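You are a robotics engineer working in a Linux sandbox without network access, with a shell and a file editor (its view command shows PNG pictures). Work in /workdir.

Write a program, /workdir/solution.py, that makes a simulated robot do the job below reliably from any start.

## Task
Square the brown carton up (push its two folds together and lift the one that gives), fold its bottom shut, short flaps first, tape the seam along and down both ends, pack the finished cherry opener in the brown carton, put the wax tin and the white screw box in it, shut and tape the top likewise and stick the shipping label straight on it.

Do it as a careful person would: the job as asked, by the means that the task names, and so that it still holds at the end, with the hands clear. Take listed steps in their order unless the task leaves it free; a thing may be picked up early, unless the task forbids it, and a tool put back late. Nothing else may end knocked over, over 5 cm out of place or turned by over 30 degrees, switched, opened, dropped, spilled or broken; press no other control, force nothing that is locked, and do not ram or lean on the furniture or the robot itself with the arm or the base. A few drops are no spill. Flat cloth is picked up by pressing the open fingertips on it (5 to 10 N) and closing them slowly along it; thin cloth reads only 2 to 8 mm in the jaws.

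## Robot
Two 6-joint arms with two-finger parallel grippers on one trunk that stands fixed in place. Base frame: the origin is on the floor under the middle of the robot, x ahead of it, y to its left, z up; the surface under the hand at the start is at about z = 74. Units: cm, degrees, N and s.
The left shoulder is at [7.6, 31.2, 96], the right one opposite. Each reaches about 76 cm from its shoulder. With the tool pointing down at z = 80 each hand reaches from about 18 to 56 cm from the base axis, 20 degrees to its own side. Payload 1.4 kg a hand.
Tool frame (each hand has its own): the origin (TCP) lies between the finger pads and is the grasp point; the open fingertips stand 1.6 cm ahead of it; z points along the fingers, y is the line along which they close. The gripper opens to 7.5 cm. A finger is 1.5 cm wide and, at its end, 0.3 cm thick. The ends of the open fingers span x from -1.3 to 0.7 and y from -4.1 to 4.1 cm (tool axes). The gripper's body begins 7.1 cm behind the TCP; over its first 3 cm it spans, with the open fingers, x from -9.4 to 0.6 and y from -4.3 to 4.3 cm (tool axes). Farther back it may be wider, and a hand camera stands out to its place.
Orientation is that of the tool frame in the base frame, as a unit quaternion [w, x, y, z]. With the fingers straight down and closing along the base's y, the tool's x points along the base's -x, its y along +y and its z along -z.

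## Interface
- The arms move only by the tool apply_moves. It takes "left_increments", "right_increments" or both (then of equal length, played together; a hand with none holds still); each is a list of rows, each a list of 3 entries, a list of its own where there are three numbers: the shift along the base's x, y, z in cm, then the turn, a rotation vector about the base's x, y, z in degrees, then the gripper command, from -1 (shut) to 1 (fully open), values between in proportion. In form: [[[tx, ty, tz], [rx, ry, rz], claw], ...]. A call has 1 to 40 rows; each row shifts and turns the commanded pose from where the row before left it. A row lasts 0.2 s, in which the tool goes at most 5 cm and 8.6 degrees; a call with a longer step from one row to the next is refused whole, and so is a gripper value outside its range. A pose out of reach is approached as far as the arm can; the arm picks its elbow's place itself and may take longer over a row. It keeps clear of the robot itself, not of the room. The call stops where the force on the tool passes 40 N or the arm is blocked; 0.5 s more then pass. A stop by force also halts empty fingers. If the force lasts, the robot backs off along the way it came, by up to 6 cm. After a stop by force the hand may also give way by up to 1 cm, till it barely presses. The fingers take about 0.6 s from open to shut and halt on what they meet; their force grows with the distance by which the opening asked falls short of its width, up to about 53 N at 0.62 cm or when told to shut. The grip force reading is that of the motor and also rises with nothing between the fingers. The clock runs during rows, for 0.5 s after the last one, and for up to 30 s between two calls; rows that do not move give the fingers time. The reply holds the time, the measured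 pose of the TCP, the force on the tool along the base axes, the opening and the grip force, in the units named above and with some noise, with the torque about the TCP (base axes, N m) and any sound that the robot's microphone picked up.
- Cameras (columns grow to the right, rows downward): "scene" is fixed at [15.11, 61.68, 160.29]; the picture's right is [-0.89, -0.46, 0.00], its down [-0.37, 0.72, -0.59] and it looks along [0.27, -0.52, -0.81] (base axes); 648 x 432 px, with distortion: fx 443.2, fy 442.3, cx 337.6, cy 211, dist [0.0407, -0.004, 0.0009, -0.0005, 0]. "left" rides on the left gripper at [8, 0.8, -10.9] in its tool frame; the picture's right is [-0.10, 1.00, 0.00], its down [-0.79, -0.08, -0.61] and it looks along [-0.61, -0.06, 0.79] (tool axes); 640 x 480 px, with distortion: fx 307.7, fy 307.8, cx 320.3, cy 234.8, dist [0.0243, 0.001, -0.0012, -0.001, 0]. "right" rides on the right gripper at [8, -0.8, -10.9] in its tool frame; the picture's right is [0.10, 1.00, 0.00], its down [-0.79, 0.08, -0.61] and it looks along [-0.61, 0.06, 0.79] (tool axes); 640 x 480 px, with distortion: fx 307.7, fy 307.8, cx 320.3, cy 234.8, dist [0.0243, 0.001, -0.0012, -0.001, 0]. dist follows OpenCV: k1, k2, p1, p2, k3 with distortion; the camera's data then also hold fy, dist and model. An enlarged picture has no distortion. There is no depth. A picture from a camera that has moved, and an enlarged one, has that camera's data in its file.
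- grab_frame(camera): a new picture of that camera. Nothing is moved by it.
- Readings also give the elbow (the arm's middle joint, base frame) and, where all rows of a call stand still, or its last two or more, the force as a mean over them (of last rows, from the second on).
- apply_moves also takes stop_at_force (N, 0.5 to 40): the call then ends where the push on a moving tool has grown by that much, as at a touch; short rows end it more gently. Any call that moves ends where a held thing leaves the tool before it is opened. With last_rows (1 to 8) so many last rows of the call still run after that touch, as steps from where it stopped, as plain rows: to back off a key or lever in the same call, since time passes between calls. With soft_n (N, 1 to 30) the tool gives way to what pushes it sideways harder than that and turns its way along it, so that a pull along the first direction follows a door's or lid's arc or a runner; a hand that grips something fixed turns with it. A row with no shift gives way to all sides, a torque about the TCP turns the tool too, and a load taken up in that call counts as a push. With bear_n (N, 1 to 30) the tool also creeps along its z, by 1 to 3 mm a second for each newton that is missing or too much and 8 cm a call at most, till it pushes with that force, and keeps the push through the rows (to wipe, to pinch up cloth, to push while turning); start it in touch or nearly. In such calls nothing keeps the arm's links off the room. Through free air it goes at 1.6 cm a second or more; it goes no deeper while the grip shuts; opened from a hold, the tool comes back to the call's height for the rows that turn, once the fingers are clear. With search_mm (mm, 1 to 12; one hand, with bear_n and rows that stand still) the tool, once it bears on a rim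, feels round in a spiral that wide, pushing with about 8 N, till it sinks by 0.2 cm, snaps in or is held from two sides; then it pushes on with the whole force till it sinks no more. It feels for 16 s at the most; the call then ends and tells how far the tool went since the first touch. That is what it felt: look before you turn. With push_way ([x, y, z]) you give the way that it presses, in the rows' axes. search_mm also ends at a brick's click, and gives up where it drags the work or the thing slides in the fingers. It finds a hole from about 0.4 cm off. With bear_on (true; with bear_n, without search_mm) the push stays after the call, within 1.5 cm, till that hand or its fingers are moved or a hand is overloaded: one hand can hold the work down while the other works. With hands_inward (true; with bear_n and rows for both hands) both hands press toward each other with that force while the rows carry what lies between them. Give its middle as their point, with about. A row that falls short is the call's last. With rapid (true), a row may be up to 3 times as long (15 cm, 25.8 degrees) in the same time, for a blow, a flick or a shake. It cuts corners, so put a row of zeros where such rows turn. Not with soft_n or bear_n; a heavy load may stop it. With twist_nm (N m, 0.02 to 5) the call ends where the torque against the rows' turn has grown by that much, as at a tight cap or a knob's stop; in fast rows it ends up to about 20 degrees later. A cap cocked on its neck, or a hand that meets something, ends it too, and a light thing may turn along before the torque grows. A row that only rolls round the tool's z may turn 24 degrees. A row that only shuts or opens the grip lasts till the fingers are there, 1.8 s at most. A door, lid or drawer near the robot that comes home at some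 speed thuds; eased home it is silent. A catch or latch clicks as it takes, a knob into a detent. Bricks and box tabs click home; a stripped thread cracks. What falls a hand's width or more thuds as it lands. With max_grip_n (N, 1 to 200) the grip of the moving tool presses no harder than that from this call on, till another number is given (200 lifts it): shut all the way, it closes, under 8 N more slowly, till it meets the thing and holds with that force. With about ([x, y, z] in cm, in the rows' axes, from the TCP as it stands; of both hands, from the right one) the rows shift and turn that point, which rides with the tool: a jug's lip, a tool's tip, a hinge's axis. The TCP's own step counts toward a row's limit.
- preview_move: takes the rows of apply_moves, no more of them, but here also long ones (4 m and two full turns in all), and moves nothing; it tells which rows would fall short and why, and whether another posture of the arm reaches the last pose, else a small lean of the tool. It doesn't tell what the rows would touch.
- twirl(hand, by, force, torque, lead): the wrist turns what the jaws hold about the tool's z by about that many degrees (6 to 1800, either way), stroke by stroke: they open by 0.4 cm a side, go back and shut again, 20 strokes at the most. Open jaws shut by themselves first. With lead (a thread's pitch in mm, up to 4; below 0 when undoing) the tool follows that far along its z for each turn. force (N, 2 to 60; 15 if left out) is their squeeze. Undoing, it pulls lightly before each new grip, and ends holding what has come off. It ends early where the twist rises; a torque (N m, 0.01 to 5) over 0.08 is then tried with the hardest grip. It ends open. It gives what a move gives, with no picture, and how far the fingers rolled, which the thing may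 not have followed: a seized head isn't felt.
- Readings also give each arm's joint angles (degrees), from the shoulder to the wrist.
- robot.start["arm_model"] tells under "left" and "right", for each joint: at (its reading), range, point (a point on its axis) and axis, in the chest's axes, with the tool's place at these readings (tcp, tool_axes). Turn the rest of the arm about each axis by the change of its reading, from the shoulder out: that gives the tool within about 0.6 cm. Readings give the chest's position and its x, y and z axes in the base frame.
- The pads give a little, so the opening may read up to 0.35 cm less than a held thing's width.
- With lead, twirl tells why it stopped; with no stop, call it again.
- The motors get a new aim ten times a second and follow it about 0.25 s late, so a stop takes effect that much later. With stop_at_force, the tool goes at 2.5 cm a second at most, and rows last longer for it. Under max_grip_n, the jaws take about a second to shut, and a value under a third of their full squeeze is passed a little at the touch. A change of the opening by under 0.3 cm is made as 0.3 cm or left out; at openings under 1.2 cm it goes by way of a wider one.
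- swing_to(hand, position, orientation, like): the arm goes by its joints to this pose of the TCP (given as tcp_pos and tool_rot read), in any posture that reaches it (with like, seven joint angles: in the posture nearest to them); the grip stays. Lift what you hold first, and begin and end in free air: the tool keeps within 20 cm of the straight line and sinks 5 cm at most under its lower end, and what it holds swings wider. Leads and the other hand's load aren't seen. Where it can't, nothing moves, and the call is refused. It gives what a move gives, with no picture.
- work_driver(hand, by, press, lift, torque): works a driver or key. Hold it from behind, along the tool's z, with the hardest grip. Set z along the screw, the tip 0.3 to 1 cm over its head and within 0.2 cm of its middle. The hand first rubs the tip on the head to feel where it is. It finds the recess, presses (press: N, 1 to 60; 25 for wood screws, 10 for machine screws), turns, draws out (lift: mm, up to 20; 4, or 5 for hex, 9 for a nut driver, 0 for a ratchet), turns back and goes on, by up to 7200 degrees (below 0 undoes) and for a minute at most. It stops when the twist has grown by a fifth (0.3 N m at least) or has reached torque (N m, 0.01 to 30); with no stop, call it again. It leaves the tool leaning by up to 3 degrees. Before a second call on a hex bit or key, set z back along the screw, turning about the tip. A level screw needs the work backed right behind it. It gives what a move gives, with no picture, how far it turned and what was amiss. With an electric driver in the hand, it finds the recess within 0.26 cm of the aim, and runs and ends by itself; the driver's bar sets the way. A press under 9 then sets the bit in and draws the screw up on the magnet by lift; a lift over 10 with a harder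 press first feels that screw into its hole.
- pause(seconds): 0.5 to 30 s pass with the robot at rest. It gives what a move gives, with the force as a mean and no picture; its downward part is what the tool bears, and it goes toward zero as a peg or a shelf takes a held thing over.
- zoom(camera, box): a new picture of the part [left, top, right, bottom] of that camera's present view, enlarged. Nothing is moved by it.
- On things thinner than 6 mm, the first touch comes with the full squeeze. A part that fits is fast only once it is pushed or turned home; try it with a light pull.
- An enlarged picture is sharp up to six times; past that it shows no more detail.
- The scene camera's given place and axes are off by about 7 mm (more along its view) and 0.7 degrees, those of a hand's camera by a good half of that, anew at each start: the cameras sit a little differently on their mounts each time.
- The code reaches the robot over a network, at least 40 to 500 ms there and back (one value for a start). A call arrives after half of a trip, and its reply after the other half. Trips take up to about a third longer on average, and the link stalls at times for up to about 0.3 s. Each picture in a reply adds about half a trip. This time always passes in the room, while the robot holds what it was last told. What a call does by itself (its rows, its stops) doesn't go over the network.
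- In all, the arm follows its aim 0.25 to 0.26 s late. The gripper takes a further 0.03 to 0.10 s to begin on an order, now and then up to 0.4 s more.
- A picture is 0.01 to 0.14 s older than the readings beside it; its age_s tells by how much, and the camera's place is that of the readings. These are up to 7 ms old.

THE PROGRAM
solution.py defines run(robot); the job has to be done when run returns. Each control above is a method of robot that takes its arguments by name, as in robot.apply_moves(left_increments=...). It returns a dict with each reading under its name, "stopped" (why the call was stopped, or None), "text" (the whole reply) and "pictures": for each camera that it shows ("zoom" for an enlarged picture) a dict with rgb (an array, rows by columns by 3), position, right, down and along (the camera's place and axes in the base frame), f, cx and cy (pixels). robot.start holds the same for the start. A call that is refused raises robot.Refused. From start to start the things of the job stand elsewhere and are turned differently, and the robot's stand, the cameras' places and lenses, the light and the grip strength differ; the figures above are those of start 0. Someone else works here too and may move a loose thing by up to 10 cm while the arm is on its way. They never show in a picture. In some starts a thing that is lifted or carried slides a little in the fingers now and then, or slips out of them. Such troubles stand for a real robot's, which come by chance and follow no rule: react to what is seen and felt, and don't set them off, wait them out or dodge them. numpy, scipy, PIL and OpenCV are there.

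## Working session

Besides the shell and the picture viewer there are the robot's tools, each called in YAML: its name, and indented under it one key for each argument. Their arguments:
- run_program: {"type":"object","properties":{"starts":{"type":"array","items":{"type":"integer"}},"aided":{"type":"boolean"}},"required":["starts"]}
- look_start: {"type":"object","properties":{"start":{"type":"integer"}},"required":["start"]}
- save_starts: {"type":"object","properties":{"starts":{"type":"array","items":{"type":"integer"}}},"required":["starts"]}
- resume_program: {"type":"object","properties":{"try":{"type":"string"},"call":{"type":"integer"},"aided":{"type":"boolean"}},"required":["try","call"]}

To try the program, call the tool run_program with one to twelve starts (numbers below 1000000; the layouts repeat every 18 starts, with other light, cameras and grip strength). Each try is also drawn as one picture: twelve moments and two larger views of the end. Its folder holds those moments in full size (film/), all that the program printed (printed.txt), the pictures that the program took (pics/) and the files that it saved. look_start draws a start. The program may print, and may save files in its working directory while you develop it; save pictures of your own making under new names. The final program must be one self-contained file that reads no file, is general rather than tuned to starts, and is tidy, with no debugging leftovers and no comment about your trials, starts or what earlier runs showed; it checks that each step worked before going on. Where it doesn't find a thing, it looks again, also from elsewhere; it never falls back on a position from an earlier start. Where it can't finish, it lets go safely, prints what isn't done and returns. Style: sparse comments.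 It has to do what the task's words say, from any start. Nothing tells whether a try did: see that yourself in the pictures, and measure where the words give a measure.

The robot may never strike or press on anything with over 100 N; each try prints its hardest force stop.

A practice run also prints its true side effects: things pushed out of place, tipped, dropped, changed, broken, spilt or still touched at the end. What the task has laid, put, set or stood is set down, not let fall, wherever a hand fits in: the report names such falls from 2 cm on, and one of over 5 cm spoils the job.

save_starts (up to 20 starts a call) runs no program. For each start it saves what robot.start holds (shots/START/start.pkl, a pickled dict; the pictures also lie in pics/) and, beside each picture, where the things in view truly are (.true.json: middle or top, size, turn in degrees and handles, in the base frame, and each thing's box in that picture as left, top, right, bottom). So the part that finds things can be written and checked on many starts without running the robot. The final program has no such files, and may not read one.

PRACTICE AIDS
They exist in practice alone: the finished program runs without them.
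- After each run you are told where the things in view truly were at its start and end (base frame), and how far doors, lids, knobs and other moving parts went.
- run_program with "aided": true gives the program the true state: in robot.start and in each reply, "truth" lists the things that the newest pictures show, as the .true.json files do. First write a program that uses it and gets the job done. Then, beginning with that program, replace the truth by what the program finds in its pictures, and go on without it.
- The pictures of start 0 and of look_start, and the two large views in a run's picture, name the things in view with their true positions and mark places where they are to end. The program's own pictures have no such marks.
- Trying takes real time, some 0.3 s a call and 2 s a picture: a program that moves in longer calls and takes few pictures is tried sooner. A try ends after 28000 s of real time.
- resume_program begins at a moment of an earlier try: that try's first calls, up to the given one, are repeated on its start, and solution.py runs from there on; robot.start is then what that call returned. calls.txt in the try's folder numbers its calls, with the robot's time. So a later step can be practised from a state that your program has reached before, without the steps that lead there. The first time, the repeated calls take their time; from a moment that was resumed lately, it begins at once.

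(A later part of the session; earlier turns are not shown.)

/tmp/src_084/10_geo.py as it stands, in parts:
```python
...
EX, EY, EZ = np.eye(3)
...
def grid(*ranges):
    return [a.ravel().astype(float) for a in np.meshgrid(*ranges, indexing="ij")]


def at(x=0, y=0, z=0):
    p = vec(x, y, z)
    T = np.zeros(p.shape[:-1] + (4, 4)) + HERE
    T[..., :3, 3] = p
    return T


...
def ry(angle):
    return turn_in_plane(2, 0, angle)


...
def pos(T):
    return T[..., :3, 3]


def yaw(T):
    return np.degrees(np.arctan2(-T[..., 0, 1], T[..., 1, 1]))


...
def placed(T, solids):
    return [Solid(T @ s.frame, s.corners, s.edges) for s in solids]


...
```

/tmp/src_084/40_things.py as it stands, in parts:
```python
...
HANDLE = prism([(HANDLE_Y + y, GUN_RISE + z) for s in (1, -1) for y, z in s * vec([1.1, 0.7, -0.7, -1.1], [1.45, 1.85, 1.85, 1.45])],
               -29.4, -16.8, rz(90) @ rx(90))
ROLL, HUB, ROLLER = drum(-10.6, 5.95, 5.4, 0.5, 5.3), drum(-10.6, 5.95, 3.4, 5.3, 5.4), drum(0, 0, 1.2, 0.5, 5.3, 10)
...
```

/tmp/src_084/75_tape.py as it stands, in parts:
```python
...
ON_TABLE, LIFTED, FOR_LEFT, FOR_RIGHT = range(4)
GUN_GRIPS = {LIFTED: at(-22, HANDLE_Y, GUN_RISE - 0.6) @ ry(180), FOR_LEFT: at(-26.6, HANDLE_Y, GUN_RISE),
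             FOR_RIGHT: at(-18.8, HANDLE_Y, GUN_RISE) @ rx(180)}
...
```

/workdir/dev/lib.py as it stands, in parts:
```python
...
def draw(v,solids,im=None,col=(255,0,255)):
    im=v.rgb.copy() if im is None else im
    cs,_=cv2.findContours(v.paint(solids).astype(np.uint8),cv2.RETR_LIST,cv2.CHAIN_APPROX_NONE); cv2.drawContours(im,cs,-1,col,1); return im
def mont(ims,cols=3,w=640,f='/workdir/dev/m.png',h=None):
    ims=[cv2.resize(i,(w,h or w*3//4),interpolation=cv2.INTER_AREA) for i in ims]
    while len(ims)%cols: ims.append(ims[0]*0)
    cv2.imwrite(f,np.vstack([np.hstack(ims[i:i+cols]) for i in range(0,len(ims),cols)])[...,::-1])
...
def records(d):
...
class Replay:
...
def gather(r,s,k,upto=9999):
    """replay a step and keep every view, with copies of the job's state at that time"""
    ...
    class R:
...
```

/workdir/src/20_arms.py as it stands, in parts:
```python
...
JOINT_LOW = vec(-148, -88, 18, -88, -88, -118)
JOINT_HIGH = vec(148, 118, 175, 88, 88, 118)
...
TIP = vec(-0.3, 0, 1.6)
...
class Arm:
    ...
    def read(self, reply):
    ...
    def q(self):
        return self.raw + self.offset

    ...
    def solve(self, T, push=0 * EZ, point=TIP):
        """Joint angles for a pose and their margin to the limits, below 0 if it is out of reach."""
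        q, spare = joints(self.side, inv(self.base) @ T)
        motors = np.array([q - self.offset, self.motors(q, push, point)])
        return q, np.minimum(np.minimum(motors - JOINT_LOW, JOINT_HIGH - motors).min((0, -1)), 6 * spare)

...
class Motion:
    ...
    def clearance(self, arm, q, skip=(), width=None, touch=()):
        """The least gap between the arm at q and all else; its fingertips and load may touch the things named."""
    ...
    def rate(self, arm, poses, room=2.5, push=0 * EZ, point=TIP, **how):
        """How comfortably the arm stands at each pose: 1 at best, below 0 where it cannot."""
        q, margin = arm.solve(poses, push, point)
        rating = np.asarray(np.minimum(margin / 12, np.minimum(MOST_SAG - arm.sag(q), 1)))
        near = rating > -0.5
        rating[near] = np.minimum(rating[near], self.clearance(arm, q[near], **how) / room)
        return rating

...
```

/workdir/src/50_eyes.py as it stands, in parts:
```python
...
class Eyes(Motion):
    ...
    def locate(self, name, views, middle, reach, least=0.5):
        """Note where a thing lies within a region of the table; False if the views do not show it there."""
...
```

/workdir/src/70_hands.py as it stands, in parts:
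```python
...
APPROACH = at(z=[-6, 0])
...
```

```bash
cd /workdir && cat src/85_label.py; cat dev/lib.py; cat dev/dg; cat dev/build.py; cat dev/probes.py; ls dev
```

```text
# ---------------------------------------------------------------- labelling

PINCHED, DROOP = -4.1, 12
LABEL_SPOT = at(WIDE / 4 + 0.1, 0, BOARD / 2 - LABEL_RISE) @ rz(90)


def label_grips(aside, askew, roll, pitch=0, droop=DROOP):
    return at(PINCHED, aside, LABEL_RISE) @ ry(-droop) @ rz(askew) @ ry(90 + pitch) @ rz(roll) @ BY_TIP


class Labelling(Packing):
    """The right hand pinches the label where it stands out of its feeder and lays it on; the left presses it down."""

    def label_ways(self, grips):
        """For each grip and slope, the way that sets the free edge on the carton and lowers the pinched end; and the slopes' costs."""
        slopes = np.arange(24, 70, 6)[:, None]
        now = slopes + (10 - slopes) * vec(0, 0, 0, 0.5, 1)
        bent = at(5.7, 0, LABEL_RISE + vec(5, 1.5, 0, 0, 0)) @ ry(now) @ at(PINCHED - 5.7) @ ry(slopes - now) @ at(-PINCHED, 0, -LABEL_RISE)
        return self.mouth @ LABEL_SPOT @ bent @ grips[..., None, None, :, :], slopes[:, 0] / 60

    def take_label(self, arm):
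        place = self.find("label", arm)
        self.room["feeder"] = placed(place, [FEEDER])
        pinch = grid((-2, 0, 2), np.arange(-80, 41, 10), (-90, 90))
        laying, cost = self.label_ways(label_grips(*pinch))
        merit = (merit_of(self.rate(arm, laying[:, :, ::4], 1, skip=("arms",), width=0, touch=("carton",)).min(2)) - cost).max(1)
        pitch = np.arange(5, 46, 5)[:, None]
        ways = place @ at([-4, 0]) @ label_grips(*pinch, pitch, 0).reshape(-1, 1, 4, 4)
        cost = np.abs(pinch[0]) / 10 + np.abs(pinch[1]) / 100 + (pitch / 45) ** 2 - merit
        k = self.choose(arm, ways, cost.ravel(), width=3, skip=("label", "arms"), touch=("feeder",), room=1.5)
        self.travel(arm, ways[k, 0], 3)
        self.settle(arm)
        self.move(arm.way(ways[k, 1]), step=0.7)
        self.grasp(arm, "label")
        self.hold(arm, "label", label_grips(*pinch)[k % len(merit)])
        self.move(arm.way(at(*along(place, vec([-1.5, -3], 0, [4, 11])).T) @ arm.goal), step=0.7)

    def presser_poses(self, ys, ups):
        return self.mouth @ at(LABEL_SPOT[0, 3], ys, ups) @ lean(self.left, 90, 30)

    def press_label(self, y):
        self.move(self.left.way(self.presser_poses(y, [2.5, 0.5, 0.3]), np.outer([0, 1, 8], -EZ)), step=0.8)

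    def lay_label(self, arm):
        ways, cost = self.label_ways(inv(arm.load.pose))
        k = self.choose(arm, ways, cost, skip=("arms",), touch=("carton",), room=1)
        self.travel(arm, ways[k, 0])
        self.settle(arm)
        self.see_load(arm, [self.look(self.left, corners(placed(arm.pose @ arm.load.pose, [LABEL])), (22, 30), vec(0, 0.5, 1), 20)])
        way = self.label_ways(inv(arm.load.pose))[0][k]
        self.travel(self.left, self.presser_poses(8, 4), 4)
        self.move(arm.way(way[:2], point=apply(arm.load.pose, vec(5.7, 0, LABEL_RISE))), step=1)
        self.settle(*self.arms, within=0.2)
        arm.load = None
        self.move(arm.way(way[2:]), step=0.5)
        self.press_label(4.2)
        self.grip(arm, 1.5)
        back = -unit(arm.goal[:3, 2] * (1, 1, 0) + EY)
        self.move(arm.way(at(*vec(5 * back, 8 * back + 4 * EZ)) @ arm.goal), step=0.7)
        self.shift(self.left, 3 * EZ)

    def see_label(self):
        """Whether the label lies straight on the carton's top."""
        spot = self.mouth @ LABEL_SPOT
        view = self.look(self.right, corners(placed(spot, [LABEL])), (22, 32), skip=("carton",))
        x, match = fit([view], lambda x: {white: placed(spot @ at(*x[:2]) @ rz(x[2]), [LABEL])}, (0, 0, 0), (2, 2, 10), (40, 24, 12, 6, 4))
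        return match > 0.5 and abs(x[2]) < 10

    def stick_label(self):
        self.see_carton()
        if "label" in self.room or not (self.right.load or self.see_label()):
            self.take_label(self.right)
        if self.right.load:
            self.lay_label(self.right)
        self.travel(self.left, self.presser_poses(4.2, 3.3), 4)
        for y in np.linspace(4.2, -4.6, 5):
            self.press_label(y)
            self.shift(self.left, 2.5 * EZ)
        self.rest(self.left)
        if not self.see_label():
            raise Trouble("the label is not straight on the carton")
import glob,pickle,json,sys,time,os
for _f in sorted(glob.glob('/workdir/src/[0-9]*.py')): exec(compile(open(_f).read(),_f,'exec'))
time.sleep=lambda t: None
np.set_printoptions(precision=2,suppress=True,linewidth=200)
def load(f):
    c=json.load(open(f[:-4]+'.json')); c['rgb']=cv2.imread(f)[...,::-1]; return c
def draw(v,solids,im=None,col=(255,0,255)):
    im=v.rgb.copy() if im is None else im
    cs,_=cv2.findContours(v.paint(solids).astype(np.uint8),cv2.RETR_LIST,cv2.CHAIN_APPROX_NONE); cv2.drawContours(im,cs,-1,col,1); return im
def mont(ims,cols=3,w=640,f='/workdir/dev/m.png',h=None):
    ims=[cv2.resize(i,(w,h or w*3//4),interpolation=cv2.INTER_AREA) for i in ims]
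    while len(ims)%cols: ims.append(ims[0]*0)
    cv2.imwrite(f,np.vstack([np.hstack(ims[i:i+cols]) for i in range(0,len(ims),cols)])[...,::-1])
def layout(k):
    T={}
    for s in (k,k+18):
        for f in glob.glob(f'/workdir/shots/{s}/pics/*.true.json'):
            for t in json.load(open(f))['things']: T.setdefault(t['name'],t)
    if os.path.exists(f'/workdir/dev/truth{k}.json'):
        for n,t in json.load(open(f'/workdir/dev/truth{k}.json')).items(): T.setdefault(n,t)
    return T
def hooks():
    for f in ('hooks.py','probes.py'):
        if os.path.exists('/workdir/dev/'+f): exec(compile(open('/workdir/dev/'+f).read(),f,'exec'),globals())
def records(d):
    R=[]; f=open(d+'/rec.pkl','rb')
    while True:
        try: c,n,r=pickle.load(f)
        except Exception: break
        if n=='sent': R[-1][2]['sent']=r
        else: R.append((c,n,r))
    files=sorted(glob.glob(d+'/pics/*.png'),key=lambda f:int(os.path.basename(f).split('_')[0])); P=[p for c,n,r in R[1:] for p in r['pictures'].values()]
    for p,f in zip(P,files[len(files)-len(P):]): p['file']=f
    return R
class Replay:
    Refused=KeyError
    def __init__(s,d,call=0): R=records(d); s.start=R[0][2]; s.R=[r for r in R[1:] if r[0]>call]; s.last=s.start
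    def apply_moves(s,**k):
        if not s.R: raise SystemExit
        if s.R[0][1] in('apply_moves','pause','swing_to'): s.last=s.R.pop(0)[2]; return s.last
        return dict(s.last,stopped=None)
    pause=swing_to=apply_moves
    def grab_frame(s,camera,**k):
        while s.R and s.R[0][1] in('apply_moves','pause','swing_to'): DEV.job.take(dict(s.apply_moves(),stopped=None))
        if not s.R: raise SystemExit
        c,n,r=s.R.pop(0); DEV.calls=c-1
        return dict(r,pictures={n:dict(p,rgb=cv2.imread(p['file'])[...,::-1]) for n,p in r['pictures'].items()})
def rundir(r,s): return f'/workdir/runs/{int(r):03d}_start{s}'
def restore(r,s,k):
    k,c,data=pickle.load(open(rundir(r,s)+f'/step{int(k):02d}.pkl','rb')); DEV.offline=True; DEV.calls=c; DEV.truth={}
    for cc,n,rep in records(rundir(r,s)):
        if cc<=c and rep.get('pictures'): DEV.truth.update({t['name']:dict(t,call=cc) for t in rep.get('truth') or []})
    DEV.job=thaw(data,Proxy(Replay(rundir(r,s),c))); return DEV.job
hooks()
def crop(v,solids,pad=1.25,out=400,over=None):
    uv=v.project(corners(solids)); c=(uv.min(0)+uv.max(0))/2; k=min(8,out/((uv.max(0)-uv.min(0))*(1,4/3)).max()/pad)
    import copy; w=copy.copy(v); o=vec(out/2,out*3/8)-c*k
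    w.rgb=cv2.warpAffine(v.rgb,np.array([[k,0,o[0]],[0,k,o[1]]]),(out,out*3//4)); w.f=v.f*k; w.mid=v.mid*k+o; w.rim=w.rgb[...,0]>0; im=None
    for s,col in zip([solids] if over is None else over,[(255,0,255),(0,255,0),(255,0,0),(0,255,255)]*9): im=draw(w,s,im,col)
    return w.rgb if im is None else im
def visible(v,solids): return (sample(v.hidden,v.project(corners(solids)),1.)==0).mean()
def cal(s): return thaw(open(f'/tmp/cal{s}.pkl','rb').read(),None)
STARTS=(0,1,2,3,4,5,7,10,11,13,15,16)
def gather(r,s,k,upto=9999):
    """replay a step and keep every view, with copies of the job's state at that time"""
    import copy
    global say
    j=restore(r,s,k); V={}; old=Job.snap; keep=say; say=lambda *a: None
    def snap(s,a):
        v=old(s,a); V[DEV.calls]=v; v.place=dict(s.place); v.state=None if s.state is None else s.state.copy(); v.turns=s.turns; v.loads=[(a.pose,a.load) for a in s.arms]; v.truth=dict(DEV.truth)
        if DEV.calls>=upto: raise SystemExit
        return v
    Job.snap=snap
    try: j.work(k)
    except SystemExit: pass
    Job.snap=old; say=keep; return j,V
def rectify(v,T,xs,ys,k=20,step=2):
    X,Y=np.meshgrid(np.arange(*xs,1/k),np.arange(ys[1],ys[0],-1/k)); im=sample(v.rgb,v.project(apply(T,vec(X,Y,0)))).astype(np.uint8).copy()
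    for x in range(xs[0],xs[1],step):
        for y in range(ys[0],ys[1],step): cv2.circle(im,((x-xs[0])*k,(ys[1]-y)*k),2 if x%10==0 and y%10==0 else 1,(255,255,0) if x*y==0 else (255,0,0),-1)
    return im
def show(im): cv2.imwrite('/workdir/dev/m.png',im[...,::-1])
def view_at(j,r,s,call):
    """the view taken at a call, with the job's arms set as they stood"""
    for c,n,rep in records(rundir(r,s)):
        if c>call: break
        if rep.get('pictures') and rep.get('truth'): DEV.truth.update({t['name']:dict(t,call=c) for t in rep['truth']})
        if 'sent' in rep:
            for a,S in zip(j.arms,rep['sent']): a.sent=None if rep['stopped'] else S; a.read(rep); a.relax()
        last=rep
    DEV.calls=call
    if not last.get('pictures'): return
    n,p=next(iter(last['pictures'].items()))
    class R:
        def grab_frame(s,camera): return dict(pictures={n:dict(p,rgb=cv2.imread(p['file'])[...,::-1])})
    keep=j.robot; j.robot=R(); v=Eyes.snap(j,getattr(j,n)); j.robot=keep; return v
def shots(r,s,a=0,b=9999): return [(c,next(iter(rep['pictures']))[0]) for c,n,rep in records(rundir(r,s))[1:] if a<=c<=b and rep['pictures'] and 'scene' not in rep['pictures']]
#!/usr/bin/env python3
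"""dg [run]: anomalies only"""
import sys,glob,re,os
r=int(sys.argv[1]) if len(sys.argv)>1 else int(sorted(os.listdir('/workdir/runs'))[-1][:3])
for d in sorted(glob.glob(f'/workdir/runs/{r:03d}_*'),key=lambda d:int(re.findall(r'start(\d+)',d)[0])):
    print('---',d[14:]); step=''
    for l in open(d+'/printed.txt'):
        l=l.strip(); keep=True
        if not l: continue
        if l.startswith('==') and 'end' not in l[:7]: step=l.split()[1]; continue
        num=lambda p:[float(x) for x in re.search(p+r' \[([^\]]*)\]',l).group(1).split()] if re.search(p+r' \[([^\]]*)\]',l) else [0,0,0]
        if ' see k' in l:
            m,n=re.search(r' m([\d.]+)/(\d+)',l).groups(); d_,e=num(' d'),num(r'\| e'); keep=float(m)<.76 or max(map(abs,d_[:2]))>4.5 or abs(d_[2])>9 or max(map(abs,e[:2]))>1.3 or abs(e[2])>3
        elif ' confirm' in l: keep=False
        elif ' load ' in l: keep=float(re.search(r' m([\d.]+)',l).group(1))<.55 or max(map(abs,num(r'\]')))>8 or max(map(abs,num(' e')))>1.5
        elif ' strip ' in l: keep=l.split()[-1].count('.')>3
        elif ' tape ' in l: keep=l.count('_') not in(0,18)
        elif ' locate ' in l: keep='False' in l or (',' in l and max(abs(float(x)) for x in l.split()[-1].split(',')[:2])>1.3)
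        elif ' picked ' in l: keep=False
        elif ' packed ' in l: keep='tilt' in l and 'tilt 0' not in l
        elif l.startswith('found'): keep=any(abs(float(x))>2 for x in re.findall(r'(-?\d+\.\d),',l))
        elif re.match(r'#\d+ ((rip|snap),? )+send',l): keep=False
        elif '!! stopped' in l: l=re.sub(r'stopped in.*one ','',l)
        if keep: print(step,l[:170])
"""build.py [final] [extra.py ...] [from=RUN:START:STEP] [stop=K] [v]"""
import sys,glob,pickle,base64,zlib,os
src=''.join(open(f).read() for f in sorted(glob.glob('/workdir/src/[0-9]*.py')))
A=sys.argv[1:]
if 'final' not in A:
    src="import os; os.environ['OPENBLAS_NUM_THREADS']='1'; "+src+open('/workdir/dev/hooks.py').read()
    if os.path.exists('/workdir/dev/probes.py'): src+=open('/workdir/dev/probes.py').read()
    for a in A:
        if a.endswith('.py'): src+=open('/workdir/dev/'+a).read()
        if a=='v': src+='DEV.verbose=True\n'
        if a.startswith('stop='): src+=f'DEV.stop={a[5:]}\n'
        if a.startswith('from='):
            r,s,k=a[5:].split(':'); d=f'{int(r):03d}_start{s}'; st=pickle.load(open(f'/workdir/runs/{d}/step{int(k):02d}.pkl','rb'))
            src+=f'DEV.resume=pickle.loads(zlib.decompress(base64.b64decode({base64.b64encode(zlib.compress(pickle.dumps(st)))!r})))\n'; print('resume',d,'call',st[1])
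compile(src,'s','exec'); open('/workdir/solution.py','w').write(src); print(len(src.splitlines()),'lines')
import subprocess
r=subprocess.run(['/workdir/dev/py','-c','''
import runpy,ast,builtins
G=runpy.run_path("/workdir/solution.py"); T=ast.parse(open("/workdir/solution.py").read())
N=list(ast.walk(T))
known=set(G)|set(dir(builtins))|{n.id for n in N if isinstance(n,ast.Name) and not isinstance(n.ctx,ast.Load)}|{n.arg for n in N if isinstance(n,ast.arg)}|{getattr(n,"name",0) for n in N}
bad={n.id for n in N if isinstance(n,ast.Name)}-known
A={n.attr for n in N if isinstance(n,ast.Attribute) and isinstance(n.ctx,ast.Store)}|set(dir(G["Job"]))|set(dir(G["Arm"]))|set(dir(G["View"]))
bad|={n.attr for n in N if isinstance(n,ast.Attribute) and getattr(n.value,"id",0) in("self","arm")}-A
if bad: print("UNDEFINED",bad)
'''],capture_output=True,text=True); print((r.stdout+r.stderr)[-600:],end='')
def tr(n):
    t=DEV.truth.get(n); return t if t and t.get('call',0)>=DEV.calls-4 else None
def true_carton(job):
    c=tr('brown carton')
    if not c: return None
    now=lambda n:(tr('brown carton '+n) or {}).get('now',np.nan)
    f=tr('brown carton front top flap'); g=tr('brown carton front bottom flap')
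    ax=-vec(*f['axis']) if f else vec(*g['axis']) if g else None
    y=np.degrees(np.arctan2(-ax[0],ax[1])) if ax is not None else c['yaw']+90
    sh=np.nanmean([now('left wall'),now('right wall'),180-now('back wall')]) if any(tr('brown carton '+w+' wall') for w in('left','right','back')) else 90
    P=getattr(job,'G',HERE)@at(*c['centre'])@rz(y)@at(job.turns*8.38,-8.2*sincos(sh)[1])
    return np.r_[pos(P)[:2],yaw(P),sh,[now(f'{w} {"top" if job.sealed else "bottom"} flap') for w in('front','left','back','right')]],c['tilt'],c['centre'][2]
def wrap(cls,name):
    def deco(f):
        old=getattr(cls,name); setattr(cls,name,lambda s,*a,**k: f(lambda: old(s,*a,**k),s,*a,**k))
    return deco
def ints(a): return ' '.join('?' if x!=x else str(int(round(x))) for x in a)
@wrap(Job,'look_round')
def _(go,s):
    go(); c=DEV.truth.get('brown carton')
    if c: s.G=on_table(s.state)@inv(on_table((*c['centre'][:2],c['yaw']+90))@at(y=-8.2))
    say('found',s.state[:3],*[f'{n[:3]} {thing_error(s,n)}' for n in s.place if n!='table'])
TRUE={'leaflet':('leaflet',rz(90)@at(-9.65)),'gun':('blue tape gun',at(14.1,-5.1)),'opener':('finished cherry opener',rz(180)),'tin':('wax tin',HERE),'label':('shipping label',rz(90)),'box':('white screw box',HERE)}
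def thing_error(s,n):
    t=DEV.truth.get(TRUE[n][0])
    if not t or not hasattr(s,'G'): return ints((*pos(s.place[n])[:2],yaw(s.place[n])))
    e=inv(s.G@on_table((*t['centre'][:2],t['yaw']))@TRUE[n][1])@s.place[n]
    return f'{e[0,3]:.1f},{e[1,3]:.1f},{0 if n=="tin" else (yaw(e)+90)%180-90:.0f}'
DEV.fits=[]
@wrap(Job,'fit_carton')
def _(go,s,*a,**k): r=go(); DEV.fits.append(r); return r
@wrap(Job,'see_carton')
def _(go,s,*a,**k):
    DEV.fits.clear(); was=s.state.copy()
    try: return go()
    finally:
        t=true_carton(s)
        if DEV.fits: say(f' #{DEV.calls} see k{s.turns}',s.state[:3],ints(s.state[3:]),'d',(s.state-was)[:3],f'm{max(f[1] for f in DEV.fits):.2f}/{len(DEV.fits)}',*(('| e',(s.state-t[0])[:3],ints(t[0][3:]),'tilt',t[1]) if t else ()))
@wrap(Job,'confirm_carton')
def _(go,s):
    DEV.fits.clear()
    try: go()
    finally:
        for x,m in DEV.fits[-1:]:
            if m<.6 or norm((x-s.state)[:2])>.7: say(f' #{DEV.calls} confirm',(x-s.state)[:4],m)
def tracing(names,n=8,extra=None):
    old=Motion.send
    def send(s,commands,*lead,**o):
        if not any(f.name in names for f in traceback.extract_stack()) or sys._getframe(1).f_code.co_name=='travel': return old(s,commands,*lead,**o)
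        for i in range(0,len(next(iter(commands.values()))),n):
            old(s,{a:P[i:i+n] for a,P in commands.items()},*lead,**o); s.robot.grab_frame(camera='scene'); t=true_carton(s)
            say(f'  #{DEV.calls}',*[x for a in commands for x in (a.name[0],apply(a.pose,a.point),ints(a.felt()))],'|',*((t[0][:3],ints(t[0][3:]),t[1]) if t else ()),extra(s) if extra else '')
    Motion.send=send
@wrap(Job,'back_off')
def _(go,s,e):
    say(f' #{DEV.calls} !!',e,'<'.join(x.name for x in traceback.extract_tb(e.__traceback__)[:0:-1] if x.name not in('_','<lambda>','take','send'))); go()
def true_gun(s,arm):
    """true roller centre and the error of the believed one, in the mouth frame"""
    g=tr('blue tape gun')
    if not g or not arm.load or arm.load.name!='gun': return ''
    G=arm.pose@arm.load.pose; c=apply(s.G,vec(*g['centre'])); d=unit(c-apply(s.G,vec(*g['handles'][0])))
    R=turn(np.degrees(np.cross(along(G,unit(vec(9.34,1.7,0))),d)))@G
    t=apply(inv(s.mouth),c+along(R,vec(14.1,-5.1,0))); return f'roller {t} e {apply(inv(s.mouth)@G,GUN_RISE*EZ)-t}'
@wrap(Job,'see_load')
def _(go,s,arm,v):
    was=arm.load.pose; go(); d=arm.load.pose@inv(was); say(f' #{DEV.calls} load {arm.name[0]}',pos(d),rotvec(d),f'm{DEV.match:.2f}',true_gun(s,arm))
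def fit(*a,old=fit,**k):
    r=old(*a,**k); DEV.match=r[1]; return r
DEV.rolls=False
@wrap(Job,'rips')
def _(go,s,*w):
    r=go(); a=w[0][0]; DEV.ripped+='R' if r else '.'
    if DEV.rolls: s.robot.grab_frame(camera='scene'); say(f'  #{DEV.calls}',r,'goal',apply(inv(s.mouth)@a.goal,a.point),true_gun(s,a),ints(a.felt()))
    return r
@wrap(Job,'lay_strip')
def _(go,s,a):
    DEV.ripped=''
    try: go()
    finally: say(f' #{DEV.calls} strip',a.name,DEV.ripped)
@wrap(Job,'see_tape')
def _(go,s): go(); say(f' #{DEV.calls} tape',*[''.join('_' if b else 'T' for b in v) for v in s.bare.values()])
@wrap(Job,'locate')
def _(go,s,n,v,*a):
    r=go()
    if len(v)<5: say(f' #{DEV.calls} locate',n,r and thing_error(s,n))
    return r
def once(n=0):
    left=[n]
    @wrap(Job,'back_off')
    def _(go,s,e):
        go(); left[0]-=1
        if left[0]<0: raise SystemExit

def inside(s,n):
    s.robot.grab_frame(camera='scene'); t=DEV.truth.get(TRUE[n][0])
    return (f"{apply(inv(on_table(s.state))@s.G,vec(*t['centre']))} yaw {t['yaw']-s.state[2]:.0f} tilt {t['tilt']} age {DEV.calls-t['call']}" if t and hasattr(s,'G') else '')
@wrap(Job,'pick')
def _(go,s,a,n,*r):
    g=go(); say(f' #{DEV.calls} picked {n} {a.name[0]} t{np.degrees(np.arccos(-g[2,2])):.0f} y{yaw(g):.0f} w{a.opening}',ints(a.felt()),pos(a.pose-a.goal)); return g
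@wrap(Job,'pack')
def _(go,s,n): go(); say(f' #{DEV.calls} packed',pos(s.packed[n]),round(yaw(s.packed[n])),inside(s,n) if DEV.truth else '')

@wrap(Job,'see_label')
def _(go,s):
    r=go(); t=tr('shipping label'); c=DEV.truth.get('brown carton'); say(f' #{DEV.calls} label',r,f'm{DEV.match:.2f}',*((apply(inv(s.mouth)@s.G,vec(*t['centre'])),t['yaw']-c['yaw']-90,t['tilt']) if t else ())); return r
both
build.py
c1.py
c2.py
c3.py
c4.py
cases.py
ckpt.py
coll.py
com.py
cs.py
d1.py
dbg.py
dg
dry.py
ed.py
fm.py
gunh.py
harvest.py
hooks.py
kin.py
last.sh
lay.py
lib.py
m.png
mk.py
mock.py
mont.py
mot.py
mv.py
ov.py
pr
probes.py
py
rep.py
scenes0.png
scenes1.png
t.py
t2.py
t3.py
tipcheck.py
tips.py
truth0.json
truth1.json
truth10.json
truth11.json
truth13.json
truth15.json
truth16.json
truth2.json
truth3.json
truth4.json
truth5.json
truth7.json
tx.py
vdbg.py
vis.py
x.py
x2.py
```

```bash
cd /workdir && cat dev/hooks.py; dev/dg 90; cat dev/mock.py
```

```text
# ======================= development hooks =======================
import pickle, io, time, base64, zlib, traceback, sys, os
cv2.setNumThreads(1)
np.set_printoptions(precision=1,suppress=True,linewidth=250)
class DEV: calls=0; resume=None; truth={}; job=None; log=None; t=0; stop=None; verbose=False; offline=False; start=None; t0=time.process_time()
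def say(*a): print(' '.join(' '.join(str(round(float(x),2)) if isinstance(x,(float,np.floating)) else str(x) for x in a).split()).replace('[ ','['),flush=True)
def freeze(job):
    G=globals()
    class P(pickle.Pickler):
        def persistent_id(s,o):
            if o is job.robot: return 'robot'
            n=getattr(o,'__name__',None) if callable(o) else None
            if n and G.get(n) is o: return n
    f=io.BytesIO(); P(f).dump(job); return f.getvalue()
def thaw(data,robot):
    class U(pickle.Unpickler):
        def persistent_load(s,n): return robot if n=='robot' else globals()[n]
    job=U(io.BytesIO(data)).load(); keep=Eyes.__init__; Eyes.__init__=lambda s,r: None
    job.__dict__={**Job(robot).__dict__,**job.__dict__}; Eyes.__init__=keep; return job
class Proxy:
    def __init__(s,robot): s.r=robot; s.start=robot.start; s.Refused=robot.Refused; s.note('start',{},robot.start)
    def note(s,name,kw,rep):
        DEV.t=rep.get('t',DEV.t)
        if rep.get('truth') and rep.get('pictures'): DEV.truth.update({t['name']:dict(t,call=DEV.calls) for t in rep['truth']})
        if DEV.offline: return
        if DEV.log is None: DEV.log=open('rec.pkl','wb')
        r=dict(rep); r['pictures']={n:{k:v for k,v in p.items() if k!='rgb' or name=='start'} for n,p in (rep.get('pictures') or {}).items()}
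        pickle.dump((DEV.calls,name,r),DEV.log); DEV.log.flush()
    def __getattr__(s,name):
        f=getattr(s.r,name)
        def g(**kw):
            rep=f(**kw); DEV.calls+=1; s.note(name,kw,rep); return rep
        return g
_take=Motion.take
def take(self,reply):
    if 'sent' in reply:
        for a,s in zip(self.arms,reply['sent']): a.sent=s
    if not DEV.offline: pickle.dump((DEV.calls,'sent',[a.sent for a in self.arms]),DEV.log)
    h=reply.get('heard')
    if reply['stopped'] or (h and str(h)!='rip') or 'out of reach' in reply['text']:
        say(f'#{DEV.calls}',(reply['stopped'] or '')[:70],h or '','REACH' if 'out of reach' in reply['text'] else '','<'.join(f'{f.name}' for f in traceback.extract_stack()[-3:-7:-1]))
    _take(self,reply)
    if DEV.verbose: say(f'#{DEV.calls}',*[x for a in self.arms for x in (a.name[0],apply(a.pose,a.point),'e',apply(a.pose,a.point)-apply(a.goal,a.point),'F',a.felt().round(0),a.opening)],h or '')
Motion.take=take
_attempt=Job.attempt
def checkpoint(self,k):
    if not DEV.offline: pickle.dump((k,DEV.calls,freeze(self)),open(f'step{k:02d}.pkl','wb'))
def attempt(self,k,step):
    checkpoint(self,k)
    if DEV.stop is not None and k>=DEV.stop: say('halt at',k,f'#{DEV.calls} t{DEV.t:.0f} cpu{time.process_time()-DEV.t0:.0f}'); raise SystemExit
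    say(f'== {k} {self.steps()[k][0]} #{DEV.calls} t{DEV.t:.0f} cpu{time.process_time()-DEV.t0:.0f}')
    _attempt(self,k,step)
    if k==len(self.steps())-1: checkpoint(self,k+1); say(f'== end #{DEV.calls} t{DEV.t:.0f} cpu{time.process_time()-DEV.t0:.0f}')
Job.attempt=attempt
def run(robot):
    try:
        if DEV.resume:
            k,DEV.calls,data=DEV.resume; DEV.job=job=thaw(data,Proxy(robot))
        else: k=0; DEV.job=job=Job(Proxy(robot))
        if DEV.start: k=DEV.start(job,k)
        if k is not None: job.work(k)
    except SystemExit: pass
    except Exception: print(traceback.format_exc()[-1500:])
    if not DEV.offline: print(' '*2500)
--- 090_start10
1 #48 !! the folds did not give bend_walls<square_up
1 #57 see k0 [35.3 -20.3 -1.5] 2 0 0 0 0 d [1.2 -4.8 1.9] m1.00/1 | e [-0.2 0.1 -0.6] 2 0 0 0 0 tilt 0
5 #198 locate gun False
5 #200 !! the right hand has no room to work choose<pick<bring_gun<tape_seam
5 #211 !! the right hand has no room to work choose<pick<bring_gun<tape_seam
5 #222 !! the right hand has no room to work choose<pick<bring_gun<tape_seam
5 #233 !! the right hand has no room to work choose<pick<bring_gun<tape_seam
5 #244 !! the right hand has no room to work choose<pick<bring_gun<tape_seam
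--- 090_start37
11 #524 REACH send<move<press<crease
11 #524 !! a pose was out of reach move<press<crease<fold_long_flaps
12 #573 load l [-0.1 -0.1 -0.8] [0.2 -1.2 -0.2] m0.52 roller [-0.3 18.6 3.9] e [-0.2 0.2 0.1]
13 #704 label True m1.02 [3.7 -0.2 0. ] 0.0 1
13 == end #704 t1500 cpu64
--- 090_start50
13 #675 label True m1.02 [3.8 0. 0. ] 1.0 1
13 == end #675 t1416 cpu57
--- 090_start51
5 #237 load r [-0.4 0.5 -1.1] [0.8 -3.4 0.3] m0.52 roller [0.6 -19. 4.5] e [-0.1 0. -0.2]
12 #552 load r [-0.1 -0.1 0.1] [0. 0.8 0.1] m0.99 roller [-1.1 9.1 30.9] e [0.8 -1.8 -0.2]
12 #609 load r [-0.2 0.2 -0.9] [0.4 -3.1 0.6] m0.53 roller [0.3 -18.8 4.2] e [0.1 -0.1 -0.2]
13 #700 label True m1.03 [4.1 -0.1 0. ] 0.0 1
13 == end #700 t1527 cpu55
--- 090_start52
5 #196 load l [-0.7 -0.1 -0.4] [0. 0.4 -1.1] m0.47 roller [-0.5 18.5 4.5] e [-0.1 0.2 0.4]
9 #438 REACH send<move<lower_in<pack
9 #438 !! a pose was out of reach move<lower_in<pack
11 #495 REACH send<move<press<crease
11 #495 !! a pose was out of reach move<press<crease<fold_long_flaps
11 #507 see k-1 [34.7 -0.8 -11.4] 89 36 96 2 94 d [-2.6 -1. -10.9] m0.99/10 | e [0.2 0.3 -0.5] 89 34 95 1 97 tilt 90
11 #529 REACH send<move<press<crease
11 #529 !! a pose was out of reach move<press<crease<fold_long_flaps
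12 #605 load l [-0.5 -0.5 0.4] [-0.2 0.7 -0.2] m0.51 roller [0.4 18.2 3.8] e [-0.4 0.4 0.3]
13 #739 label True m1.04 [4. -0.2 0. ] 0.0 0
13 == end #739 t1513 cpu61
--- 090_start71
5 #294 see k1 [38.5 -0.3 -4.8] 89 90 90 96 90 d [1. 0. -0.4] m0.74/9 | e [0.6 -0.1 -0.1] 88 90 97 90 97 tilt 90
9 #410 stopped in row 6 (left hand): the held thing left the tool; the comman send<move<shift<pick
9 #410 !! move<shift<pick<take_up<pack
13 #660 label True m1.00 [4.1 -0.2 0. ] -2.0 0
13 == end #660 t1454 cpu60
exec(open('/workdir/dev/lib.py').read())
DEV.offline=True; say=lambda *a: None
class Mock:
    def __init__(s):
        s.P={n:links(k,vec(5+5*k,-25,95,55,0,0))[-1] for n,k in(('left',1),('right',-1))}; s.w={'left':7.5,'right':7.5}; s.rows=s.thick=0; s.job=None; s.start=s.rep(); s.worst=(9,)
    def rep(s):
        r=dict(stopped=None,text='',pictures={})
        for n,P in s.P.items():
            q=Rotation.from_matrix(P[:3,:3]).as_quat(); r[n+'_tool_rot']=[q[3],*q[:3]]; r[n+'_tcp_pos']=pos(P); r[n+'_opening']=s.w[n]
            r['pictures'][n]=dict(f=307,cx=4,cy=3,rgb=np.zeros((6,8,3),np.uint8),position=apply(P,vec(8,0,-10.9)),right=along(P,EY),along=along(P,vec(-.61,0,.79)))
        return r
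    def apply_moves(s,**k):
        for a in s.job.arms:
            s.P[a.name]=a.goal; s.w[a.name]=max(a.width,HEFTS[a.load.name].widths[0] if a.load else s.thick)
        s.rows+=max(len(v) for n,v in k.items() if 'incr' in n)+3; return dict(s.rep(),sent=[a.goal for a in s.job.arms],heard='rip')
    def pause(s,**k): return s.rep()
def world(k):
    T=layout(k); W={}
    def F(n): return on_table((*T[n]['centre'][:2],T[n]['yaw']))
    g=F('blue tape gun')
    W['table']=g@rz(-10)@at(11.1,36.85); W['gun']=g@at(14.1,-5.1)
    W['leaflet']=F('leaflet')@rz(90)@at(-9.65) if 'leaflet' in T else g@rz(-10)@at(23,36)
    W['opener']=F('finished cherry opener')@rz(180); W['tin']=F('wax tin'); W['label']=F('shipping label')@rz(90); W['box']=F('white screw box')
    c=T['brown carton']; return W,vec(*apply(on_table((*c['centre'][:2],c['yaw']+90)),-8.2*EY)[:2],c['yaw']+90)
LOG=[]
def mock(k):
    r=Mock(); j=r.job=DEV.job=Job(r); W,c=world(k)
    for n,P in W.items(): j.note(n,P)
    j.room['top']=[TABLE_TOP]; j.room['feeder']=placed(W['label'],[FEEDER]); j.state=np.r_[c,FLAT,0,0,0,0]; j.note_carton(); j.home=W['gun']
    return j
Job.snap=lambda s,a: None
Job.fit_carton=lambda s,v,state,turns,*a,**k: (state.copy(),1)
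Job.locate=lambda s,*a,**k: True
Job.see_load=lambda s,*a: None
Job.see_label=lambda s: True
Mock.Refused=KeyError
def _grasp(s,arm,name,old=Job.grasp):
    s.robot.thick=HEFTS[name].widths[0]; old(s,arm,name); s.robot.thick=0
Job.grasp=_grasp
def shown(v,c,p): return np.zeros(p.shape[:-1])+(np.arange(len(p))<2)[:,None],np.ones(p.shape[:-1])
@wrap(Job,'hand_over')
def _(go,s,g,*a):
    go(); t=s.other(g); r=s.rate(t,t.goal[None],skip=('arms',))[0]
    if r<WARN or os.environ.get('HO'): LOG.append(f'ho{r:.1f} {ints(t.q)}')
@wrap(Job,'carry')
def _(go,s,spot,turns):
    r,ways=s.plan_carry(s.state[:3],spot,turns)
    if r<WARN: LOG.append(f'carry{r:.1f}'+''.join(why(s,a,P,push=F,skip=('carton','arms'),width=OPEN) for a,P,F in ways))
    go()
def choose(s,arm,ways,cost=0,**how):
    r,k=s.best(arm,ways,cost,**how); name=sys._getframe(1).f_code.co_name
    if r<WARN: LOG.append(f'{name}:{arm.name[0]}{r:.1f}'+why(s,arm,ways[k],**how))
    return k
def why(s,arm,P,skip=(),room=2.5,push=0*EZ,point=TIP,**how):
    P=P.reshape(-1,4,4); q,m=arm.solve(P,push,point); c={n:s.clearance(arm,q,skip=[x for x in list(s.room)+['arms'] if x!=n],**how)/room for n in ['self']+list(s.room)+['arms'] if n not in skip}; c['joint']=m/12
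    n=min(c,key=lambda n:c[n].min()); i=c[n].argmin(); return f'({n}@{i}'+(f' q{np.minimum(q[i]-JOINT_LOW,JOINT_HIGH-q[i]).argmin()+1}' if n=='joint' else '')+')'
Motion.choose=choose; WARN=.5
_move=Motion.move
def move(s,*ways,**o):
    name=sys._getframe(1).f_code.co_name
    for a,P,F,p in ways:
        how=dict(skip=['carton','arms']+SKIP+(list(HEFTS) if name in('pick','grip','put') else []),touch=list(s.room),room=1.5,push=F,point=p); r=s.rate(a,P,**how).min()
        if r<WARN-.4: LOG.append(f'{name}>{a.name[0]}{r:.1f}'+why(s,a,P,**how))
    _move(s,*ways,**o)
Motion.move=move; SKIP=[]
def trial(f,ks=range(18)):
    for k in ks:
        j=mock(k); LOG.clear(); t=time.time()
        try: f(j)
        except Trouble as e: LOG.append(f'!! {e} '+'<'.join(x.name for x in traceback.extract_tb(e.__traceback__)[:1:-1]))
        print(k,' '.join(dict.fromkeys(map(str,LOG))),f'| {j.robot.rows*.2:.0f}s cpu{time.time()-t:.0f}',flush=True)
KS=[int(a) for a in sys.argv[1:]] or range(18)
```

```bash
cd /workdir && tail -30 runs/090_start10/printed.txt | cut -c1-220; cat dev/ed.py dev/tx.py dev/fm.py
```

```text
#99 see k0 [35. -0.6 0.1] 89 0 -1 -1 0 d [0. 0.4 0.1] m0.91/1 | e [0.1 0.4 -0.6] 89 0 0 0 0 tilt 0
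#109 see k1 [35. -0.9 0.1] 90 0 0 0 0 d [0. 0.1 0.1] m0.87/1 | e [0.4 0.3 -0.6] 90 0 0 0 0 tilt 90
== 3 fold the bottom's short flaps #109 t276 cpu18
#113 see k1 [35. -0.9 -0. ] 90 1 -1 0 0 d [0. 0. -0.1] m0.86/1 | e [0.4 0.3 -0.8] 90 0 0 0 0 tilt 90
#123 see k1 [37.4 -2.8 -0.1] 90 1 -1 0 0 d [0.4 0.2 -0.1] m0.91/1 | e [0.5 0.3 -0.9] 90 0 0 0 0 tilt 90
#135 see k1 [37.6 -2.7 0.4] 90 2 96 0 97 d [0.2 0. 0.5] m0.94/1 | e [0.7 0.2 -0.4] 89 0 97 0 97 tilt 90
== 4 fold the bottom's long flaps #135 t341 cpu21
#139 see k1 [37.6 -2.7 0.5] 89 1 96 0 97 d [-0. 0. 0.1] m0.85/1 | e [0.7 0.2 -0.3] 89 0 97 0 97 tilt 90
#143 confirm [-0.8 0.7 -1.2 -0.1] 0.96
#163 see k1 [38.7 -3. -1.4] 88 1 96 53 97 d [1. -0.3 -2. ] m0.78/1 | e [0.8 0.1 -0.5] 88 0 96 54 97 tilt 90
#188 see k1 [38.3 -2.6 -7.8] 89 52 96 53 97 d [-0.4 0.5 -6.4] m0.84/1 | e [0.7 0.1 -0.6] 88 53 96 53 97 tilt 90
== 5 tape the bottom #188 t460 cpu24
#196 see k1 [38. -2.6 -8.1] 89 54 96 54 97 d [-0.2 -0.1 -0.3] m0.89/1 | e [0.5 0. -0.8] 88 53 96 53 97 tilt 90
#196 tape _________ _________
#198 locate gun False
#200 locate gun -0.3,0.2,1
#200 !! the right hand has no room to work choose<pick<bring_gun<tape_seam
#211 see k1 [38.2 -2.4 -7.9] 89 54 96 53 97 d [0.2 0.2 0.2] m0.91/1 | e [0.7 0.2 -0.6] 88 53 96 53 97 tilt 90
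#211 tape _________ _________
#211 !! the right hand has no room to work choose<pick<bring_gun<tape_seam
#222 see k1 [38.2 -2.5 -7.9] 88 54 96 53 97 d [-0. -0. -0.] m0.91/1 | e [0.7 0.1 -0.6] 88 53 96 53 97 tilt 90
#222 tape _________ _________
#222 !! the right hand has no room to work choose<pick<bring_gun<tape_seam
#233 see k1 [38.3 -2.5 -8. ] 88 54 96 53 97 d [0. 0. -0.1] m0.92/1 | e [0.7 0.2 -0.8] 88 53 96 53 97 tilt 90
#233 tape _________ _________
#233 !! the right hand has no room to work choose<pick<bring_gun<tape_seam
#244 see k1 [38.2 -2.5 -8.1] 88 53 96 53 97 d [-0.1 -0.1 -0.1] m0.92/1 | e [0.6 0.1 -0.8] 88 53 96 53 97 tilt 90
#244 tape _________ _________
#244 !! the right hand has no room to work choose<pick<bring_gun<tape_seam
                                                                                                                                                                                                                            
import glob
def F(k): return glob.glob(f'/workdir/src/{k}_*.py')[0] if isinstance(k,int) else '/workdir/dev/'+k
def sub(k,a,b,all=False):
    s=open(F(k)).read(); assert s.count(a)==1 or (all and a in s),(k,s.count(a),a); open(F(k),'w').write(s.replace(a,b))
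def redef(k,name,text):
    """replace a def (method or function) by name"""
    import re
    s=open(F(k)).read(); m=re.search(r'^( *)def '+name+r'\(.*\n(?:(?:\1 +.*)?\n)*',s,re.M); assert m,name
    old=m.group(0); tail=old[len(old.rstrip('\n')):]
    open(F(k),'w').write(s[:m.start()]+(text.strip('\n')+tail if text else '')+s[m.end():])
"""tx.py run start from to: replies"""
exec(open('/workdir/dev/lib.py').read())
np.set_printoptions(precision=1)
r,s,a,b=sys.argv[1:5]
for c,n,rep in records(rundir(r,s)):
    if int(a)<=c<=int(b) and n!='grab_frame':
        print(c,n[:5],f"t{rep['t']:.0f}",*[f"{h[0]} {np.array(rep[h+'_tcp_pos'])} q {ints(rep[h+'_joint angles'])} lag {ints(joints(k,S)[0]-joints(k,at(*rep[h+'_tcp_pos'])@turn(np.degrees(Rotation.from_quat(np.roll(rep[h+'_tool_rot'],-1)).as_rotvec())))[0])} F {ints(rep[h+'_force'])} o{rep[h+'_opening']} g{rep[h+'_grip_force']:.0f} |" for h,k,S in zip(('left','right'),(1,-1),rep.get('sent',[HERE]*2)) if len(sys.argv)<6 or h[0]==sys.argv[5]],rep['stopped'] or '',rep.get('heard',''))
"""fm.py run start items...: film frames (f3), or pictures by call number (197)"""
exec(open('/workdir/dev/lib.py').read())
d=rundir(*sys.argv[1:3]); F=sorted(glob.glob(d+'/film/*')); P={c:p['file'] for c,n,r in records(d)[1:] for p in r['pictures'].values()}
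fs=[F[int(a[1:])] if a[0]=='f' else P[min(P,key=lambda c:abs(c-int(a)))] for a in sys.argv[3:]]
mont([cv2.imread(f)[...,::-1] for f in fs],min(len(fs),2 if len(fs)==4 else 3),int(os.environ.get('W',480 if len(fs)<3 else 400)))
```

```bash
cd /workdir && cat > dev/why.py <<'E'
def why(s,arm,P,skip=(),room=2.5,push=0*EZ,point=TIP,**how):
    P=P.reshape(-1,4,4); q,m=arm.solve(P,push,point); c={n:s.clearance(arm,q,skip=[x for x in list(s.room)+['arms'] if x!=n],**how)/room for n in ['self']+list(s.room)+['arms'] if n not in skip}; c['joint']=m/12
    n=min(c,key=lambda n:c[n].min()); i=c[n].argmin(); return f'({n}@{i} {c[n].min():.2f}'+(f' q{np.minimum(q[i]-JOINT_LOW,JOINT_HIGH-q[i]).argmin()+1}' if n=='joint' else '')+')'
E
cat > dev/d1.py <<'E'
exec(open('/workdir/dev/lib.py').read()); exec(open('/workdir/dev/why.py').read())
j,V=gather(90,10,5,200)
print({n:(pos(p),yaw(p)) for n,p in j.place.items()})
print(j.locate('gun',[V[200]],pos(j.place['gun']),30,.55),pos(j.place['gun']),yaw(j.place['gun']))
ahead, up, tilt = grid((0, 0.5, 1, 1.5, 2), (0, 0.5, 1, 1.4), np.arange(0, 25, 3))
grips=at(ahead, 0, up) @ GUN_GRIPS[LIFTED] @ ry(tilt)
ways=(j.place['gun']@grips)[:,None]@APPROACH
how=dict(width=4.8, skip=("arms",), touch=("top", 'gun'), room=1.5)
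r=j.rate(j.right,ways,**how)
for k in np.argsort(-r.min(1))[:12]: print(ahead[k],up[k],tilt[k],r[k],why(j,j.right,ways[k],**how),j.right.solve(ways[k])[0][1],pos(ways[k,1]))
print(j.right.offset,pos(j.right.base))
mont([draw(V[c],placed(j.place['gun'],[HANDLE,HUB,ROLL])) for c in (198,200)],2)
E
dev/py dev/d1.py
```

```text
{'table': (array([45.5, -9.2, 74. ]), np.float64(1.59033255319173)), 'leaflet': (array([53.9, -8.9, 74. ]), np.float64(-5.2338000594262875)), 'gun': (array([ 50.7, -48.7,  74. ]), np.float64(12.425483636413066)), 'opener': (array([28.9, 22.8, 74. ]), np.float64(1.6821621905566604)), 'tin': (array([48.1, 26.5, 74. ]), np.float64(0.0019183195498827358)), 'label': (array([ 65.3, -43.5,  74. ]), np.float64(10.07750258257769)), 'box': (array([60.4, 30.1, 74. ]), np.float64(27.57680144318462))}
#200 locate gun -0.3,0.2,1
True [ 50.1 -56.7  74. ] -2.6066392210440434
0.0 0.0 24.0 [-2.6 -2.5] (table@0 -2.55) [-34.   52.4  89.9  58.5 -12.2 -29.1] [ 28.3 -52.3  76.3]
0.0 0.5 24.0 [-2.6 -2.5] (table@0 -2.55) [-34.   51.7  89.8  59.2 -12.2 -29.1] [ 28.3 -52.3  76.8]
0.0 1.0 24.0 [-2.6 -2.5] (table@0 -2.55) [-34.   51.1  89.8  60.  -12.2 -29.1] [ 28.3 -52.3  77.3]
0.0 1.4 24.0 [-2.6 -2.5] (table@0 -2.55) [-34.   50.5  89.7  60.6 -12.2 -29.1] [ 28.3 -52.3  77.7]
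0.5 0.5 24.0 [-2.6 -2.5] (table@0 -2.56) [-33.6  52.5  88.2  60.1 -12.1 -28.8] [ 28.8 -52.3  76.8]
0.5 1.0 24.0 [-2.6 -2.5] (table@0 -2.56) [-33.6  51.9  88.2  60.8 -12.1 -28.8] [ 28.8 -52.3  77.3]
0.5 0.0 24.0 [-2.6 -2.5] (table@0 -2.56) [-33.6  53.2  88.3  59.4 -12.1 -28.8] [ 28.8 -52.3  76.3]
0.5 1.4 24.0 [-2.6 -2.5] (table@0 -2.56) [-33.6  51.3  88.1  61.4 -12.1 -28.8] [ 28.8 -52.3  77.7]
1.0 1.0 24.0 [-2.6 -2.5] (table@0 -2.56) [-33.3  52.7  86.6  61.7 -12.  -28.4] [ 29.3 -52.3  77.3]
1.0 0.5 24.0 [-2.6 -2.5] (table@0 -2.56) [-33.3  53.3  86.6  61.  -12.  -28.4] [ 29.3 -52.3  76.8]
1.0 0.0 24.0 [-2.6 -2.5] (table@0 -2.56) [-33.3  54.   86.6  60.3 -12.  -28.4] [ 29.3 -52.3  76.3]
1.0 1.4 24.0 [-2.6 -2.5] (table@0 -2.56) [-33.3  52.1  86.5  62.3 -12.  -28.4] [ 29.3 -52.3  77.7]
[ 1.2  0.3  0.7 -0.6  1.1  2.9] [-0.1 -0.4  0.2]
```

View /workdir/dev/m.png

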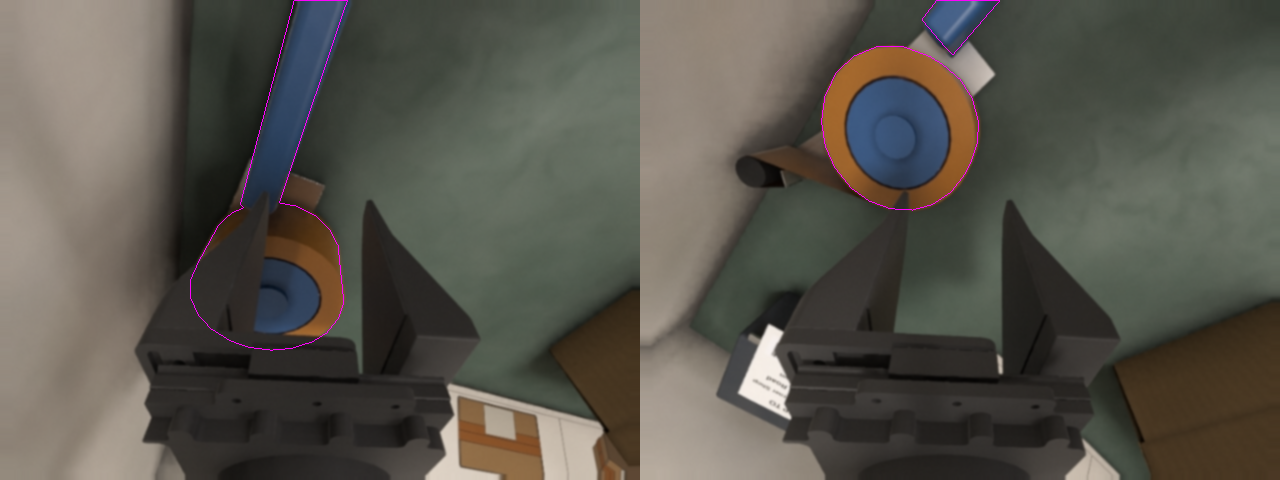

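```bash
cd /workdir && cat > dev/d1.py <<'E'
exec(open('/workdir/dev/lib.py').read())
np.set_printoptions(precision=1)
for d in sorted(glob.glob('/workdir/runs/0[4-9]*')):
    if not os.path.exists(d+'/rec.pkl'): continue
    try: R=records(d)
    except Exception as e: continue
    prev=None
    for i,(c,n,rep) in enumerate(R):
        if rep.get('stopped') and 'left the tool' in rep['stopped']:
            h='left' if 'left hand' in rep['stopped'] else 'right'
            print(d[14:],c,h[0],'o',prev[h+'_opening'],'->',rep[h+'_opening'],'from',prev[h+'_tcp_pos'],'at',rep[h+'_tcp_pos'],rep['stopped'][:20],rep.get('heard',''),R[i+1][2].get('heard','') if i+1<len(R) else '')
        prev=rep
E
dev/py dev/d1.py; ls runs/090_start10; grep -il "someone\|moved" runs/09*/*.txt | head
```

```text
calls.txt
film
film.png
pics
printed.txt
rec.pkl
solution.py
step00.pkl
step01.pkl
step02.pkl
step03.pkl
step04.pkl
step05.pklTraceback (most recent call last):
  File "/workdir/dev/d1.py", line 11, in <module>
    print(d[14:],c,h[0],'o',prev[h+'_opening'],'->',rep[h+'_opening'],'from',prev[h+'_tcp_pos'],'at',rep[h+'_tcp_pos'],rep['stopped'][:20],rep.get('heard',''),R[i+1][2].get('heard','') if i+1<len(R) else '')
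                            ~~~~^^^^^^^^^^^^^^
KeyError: 'right_opening'
```

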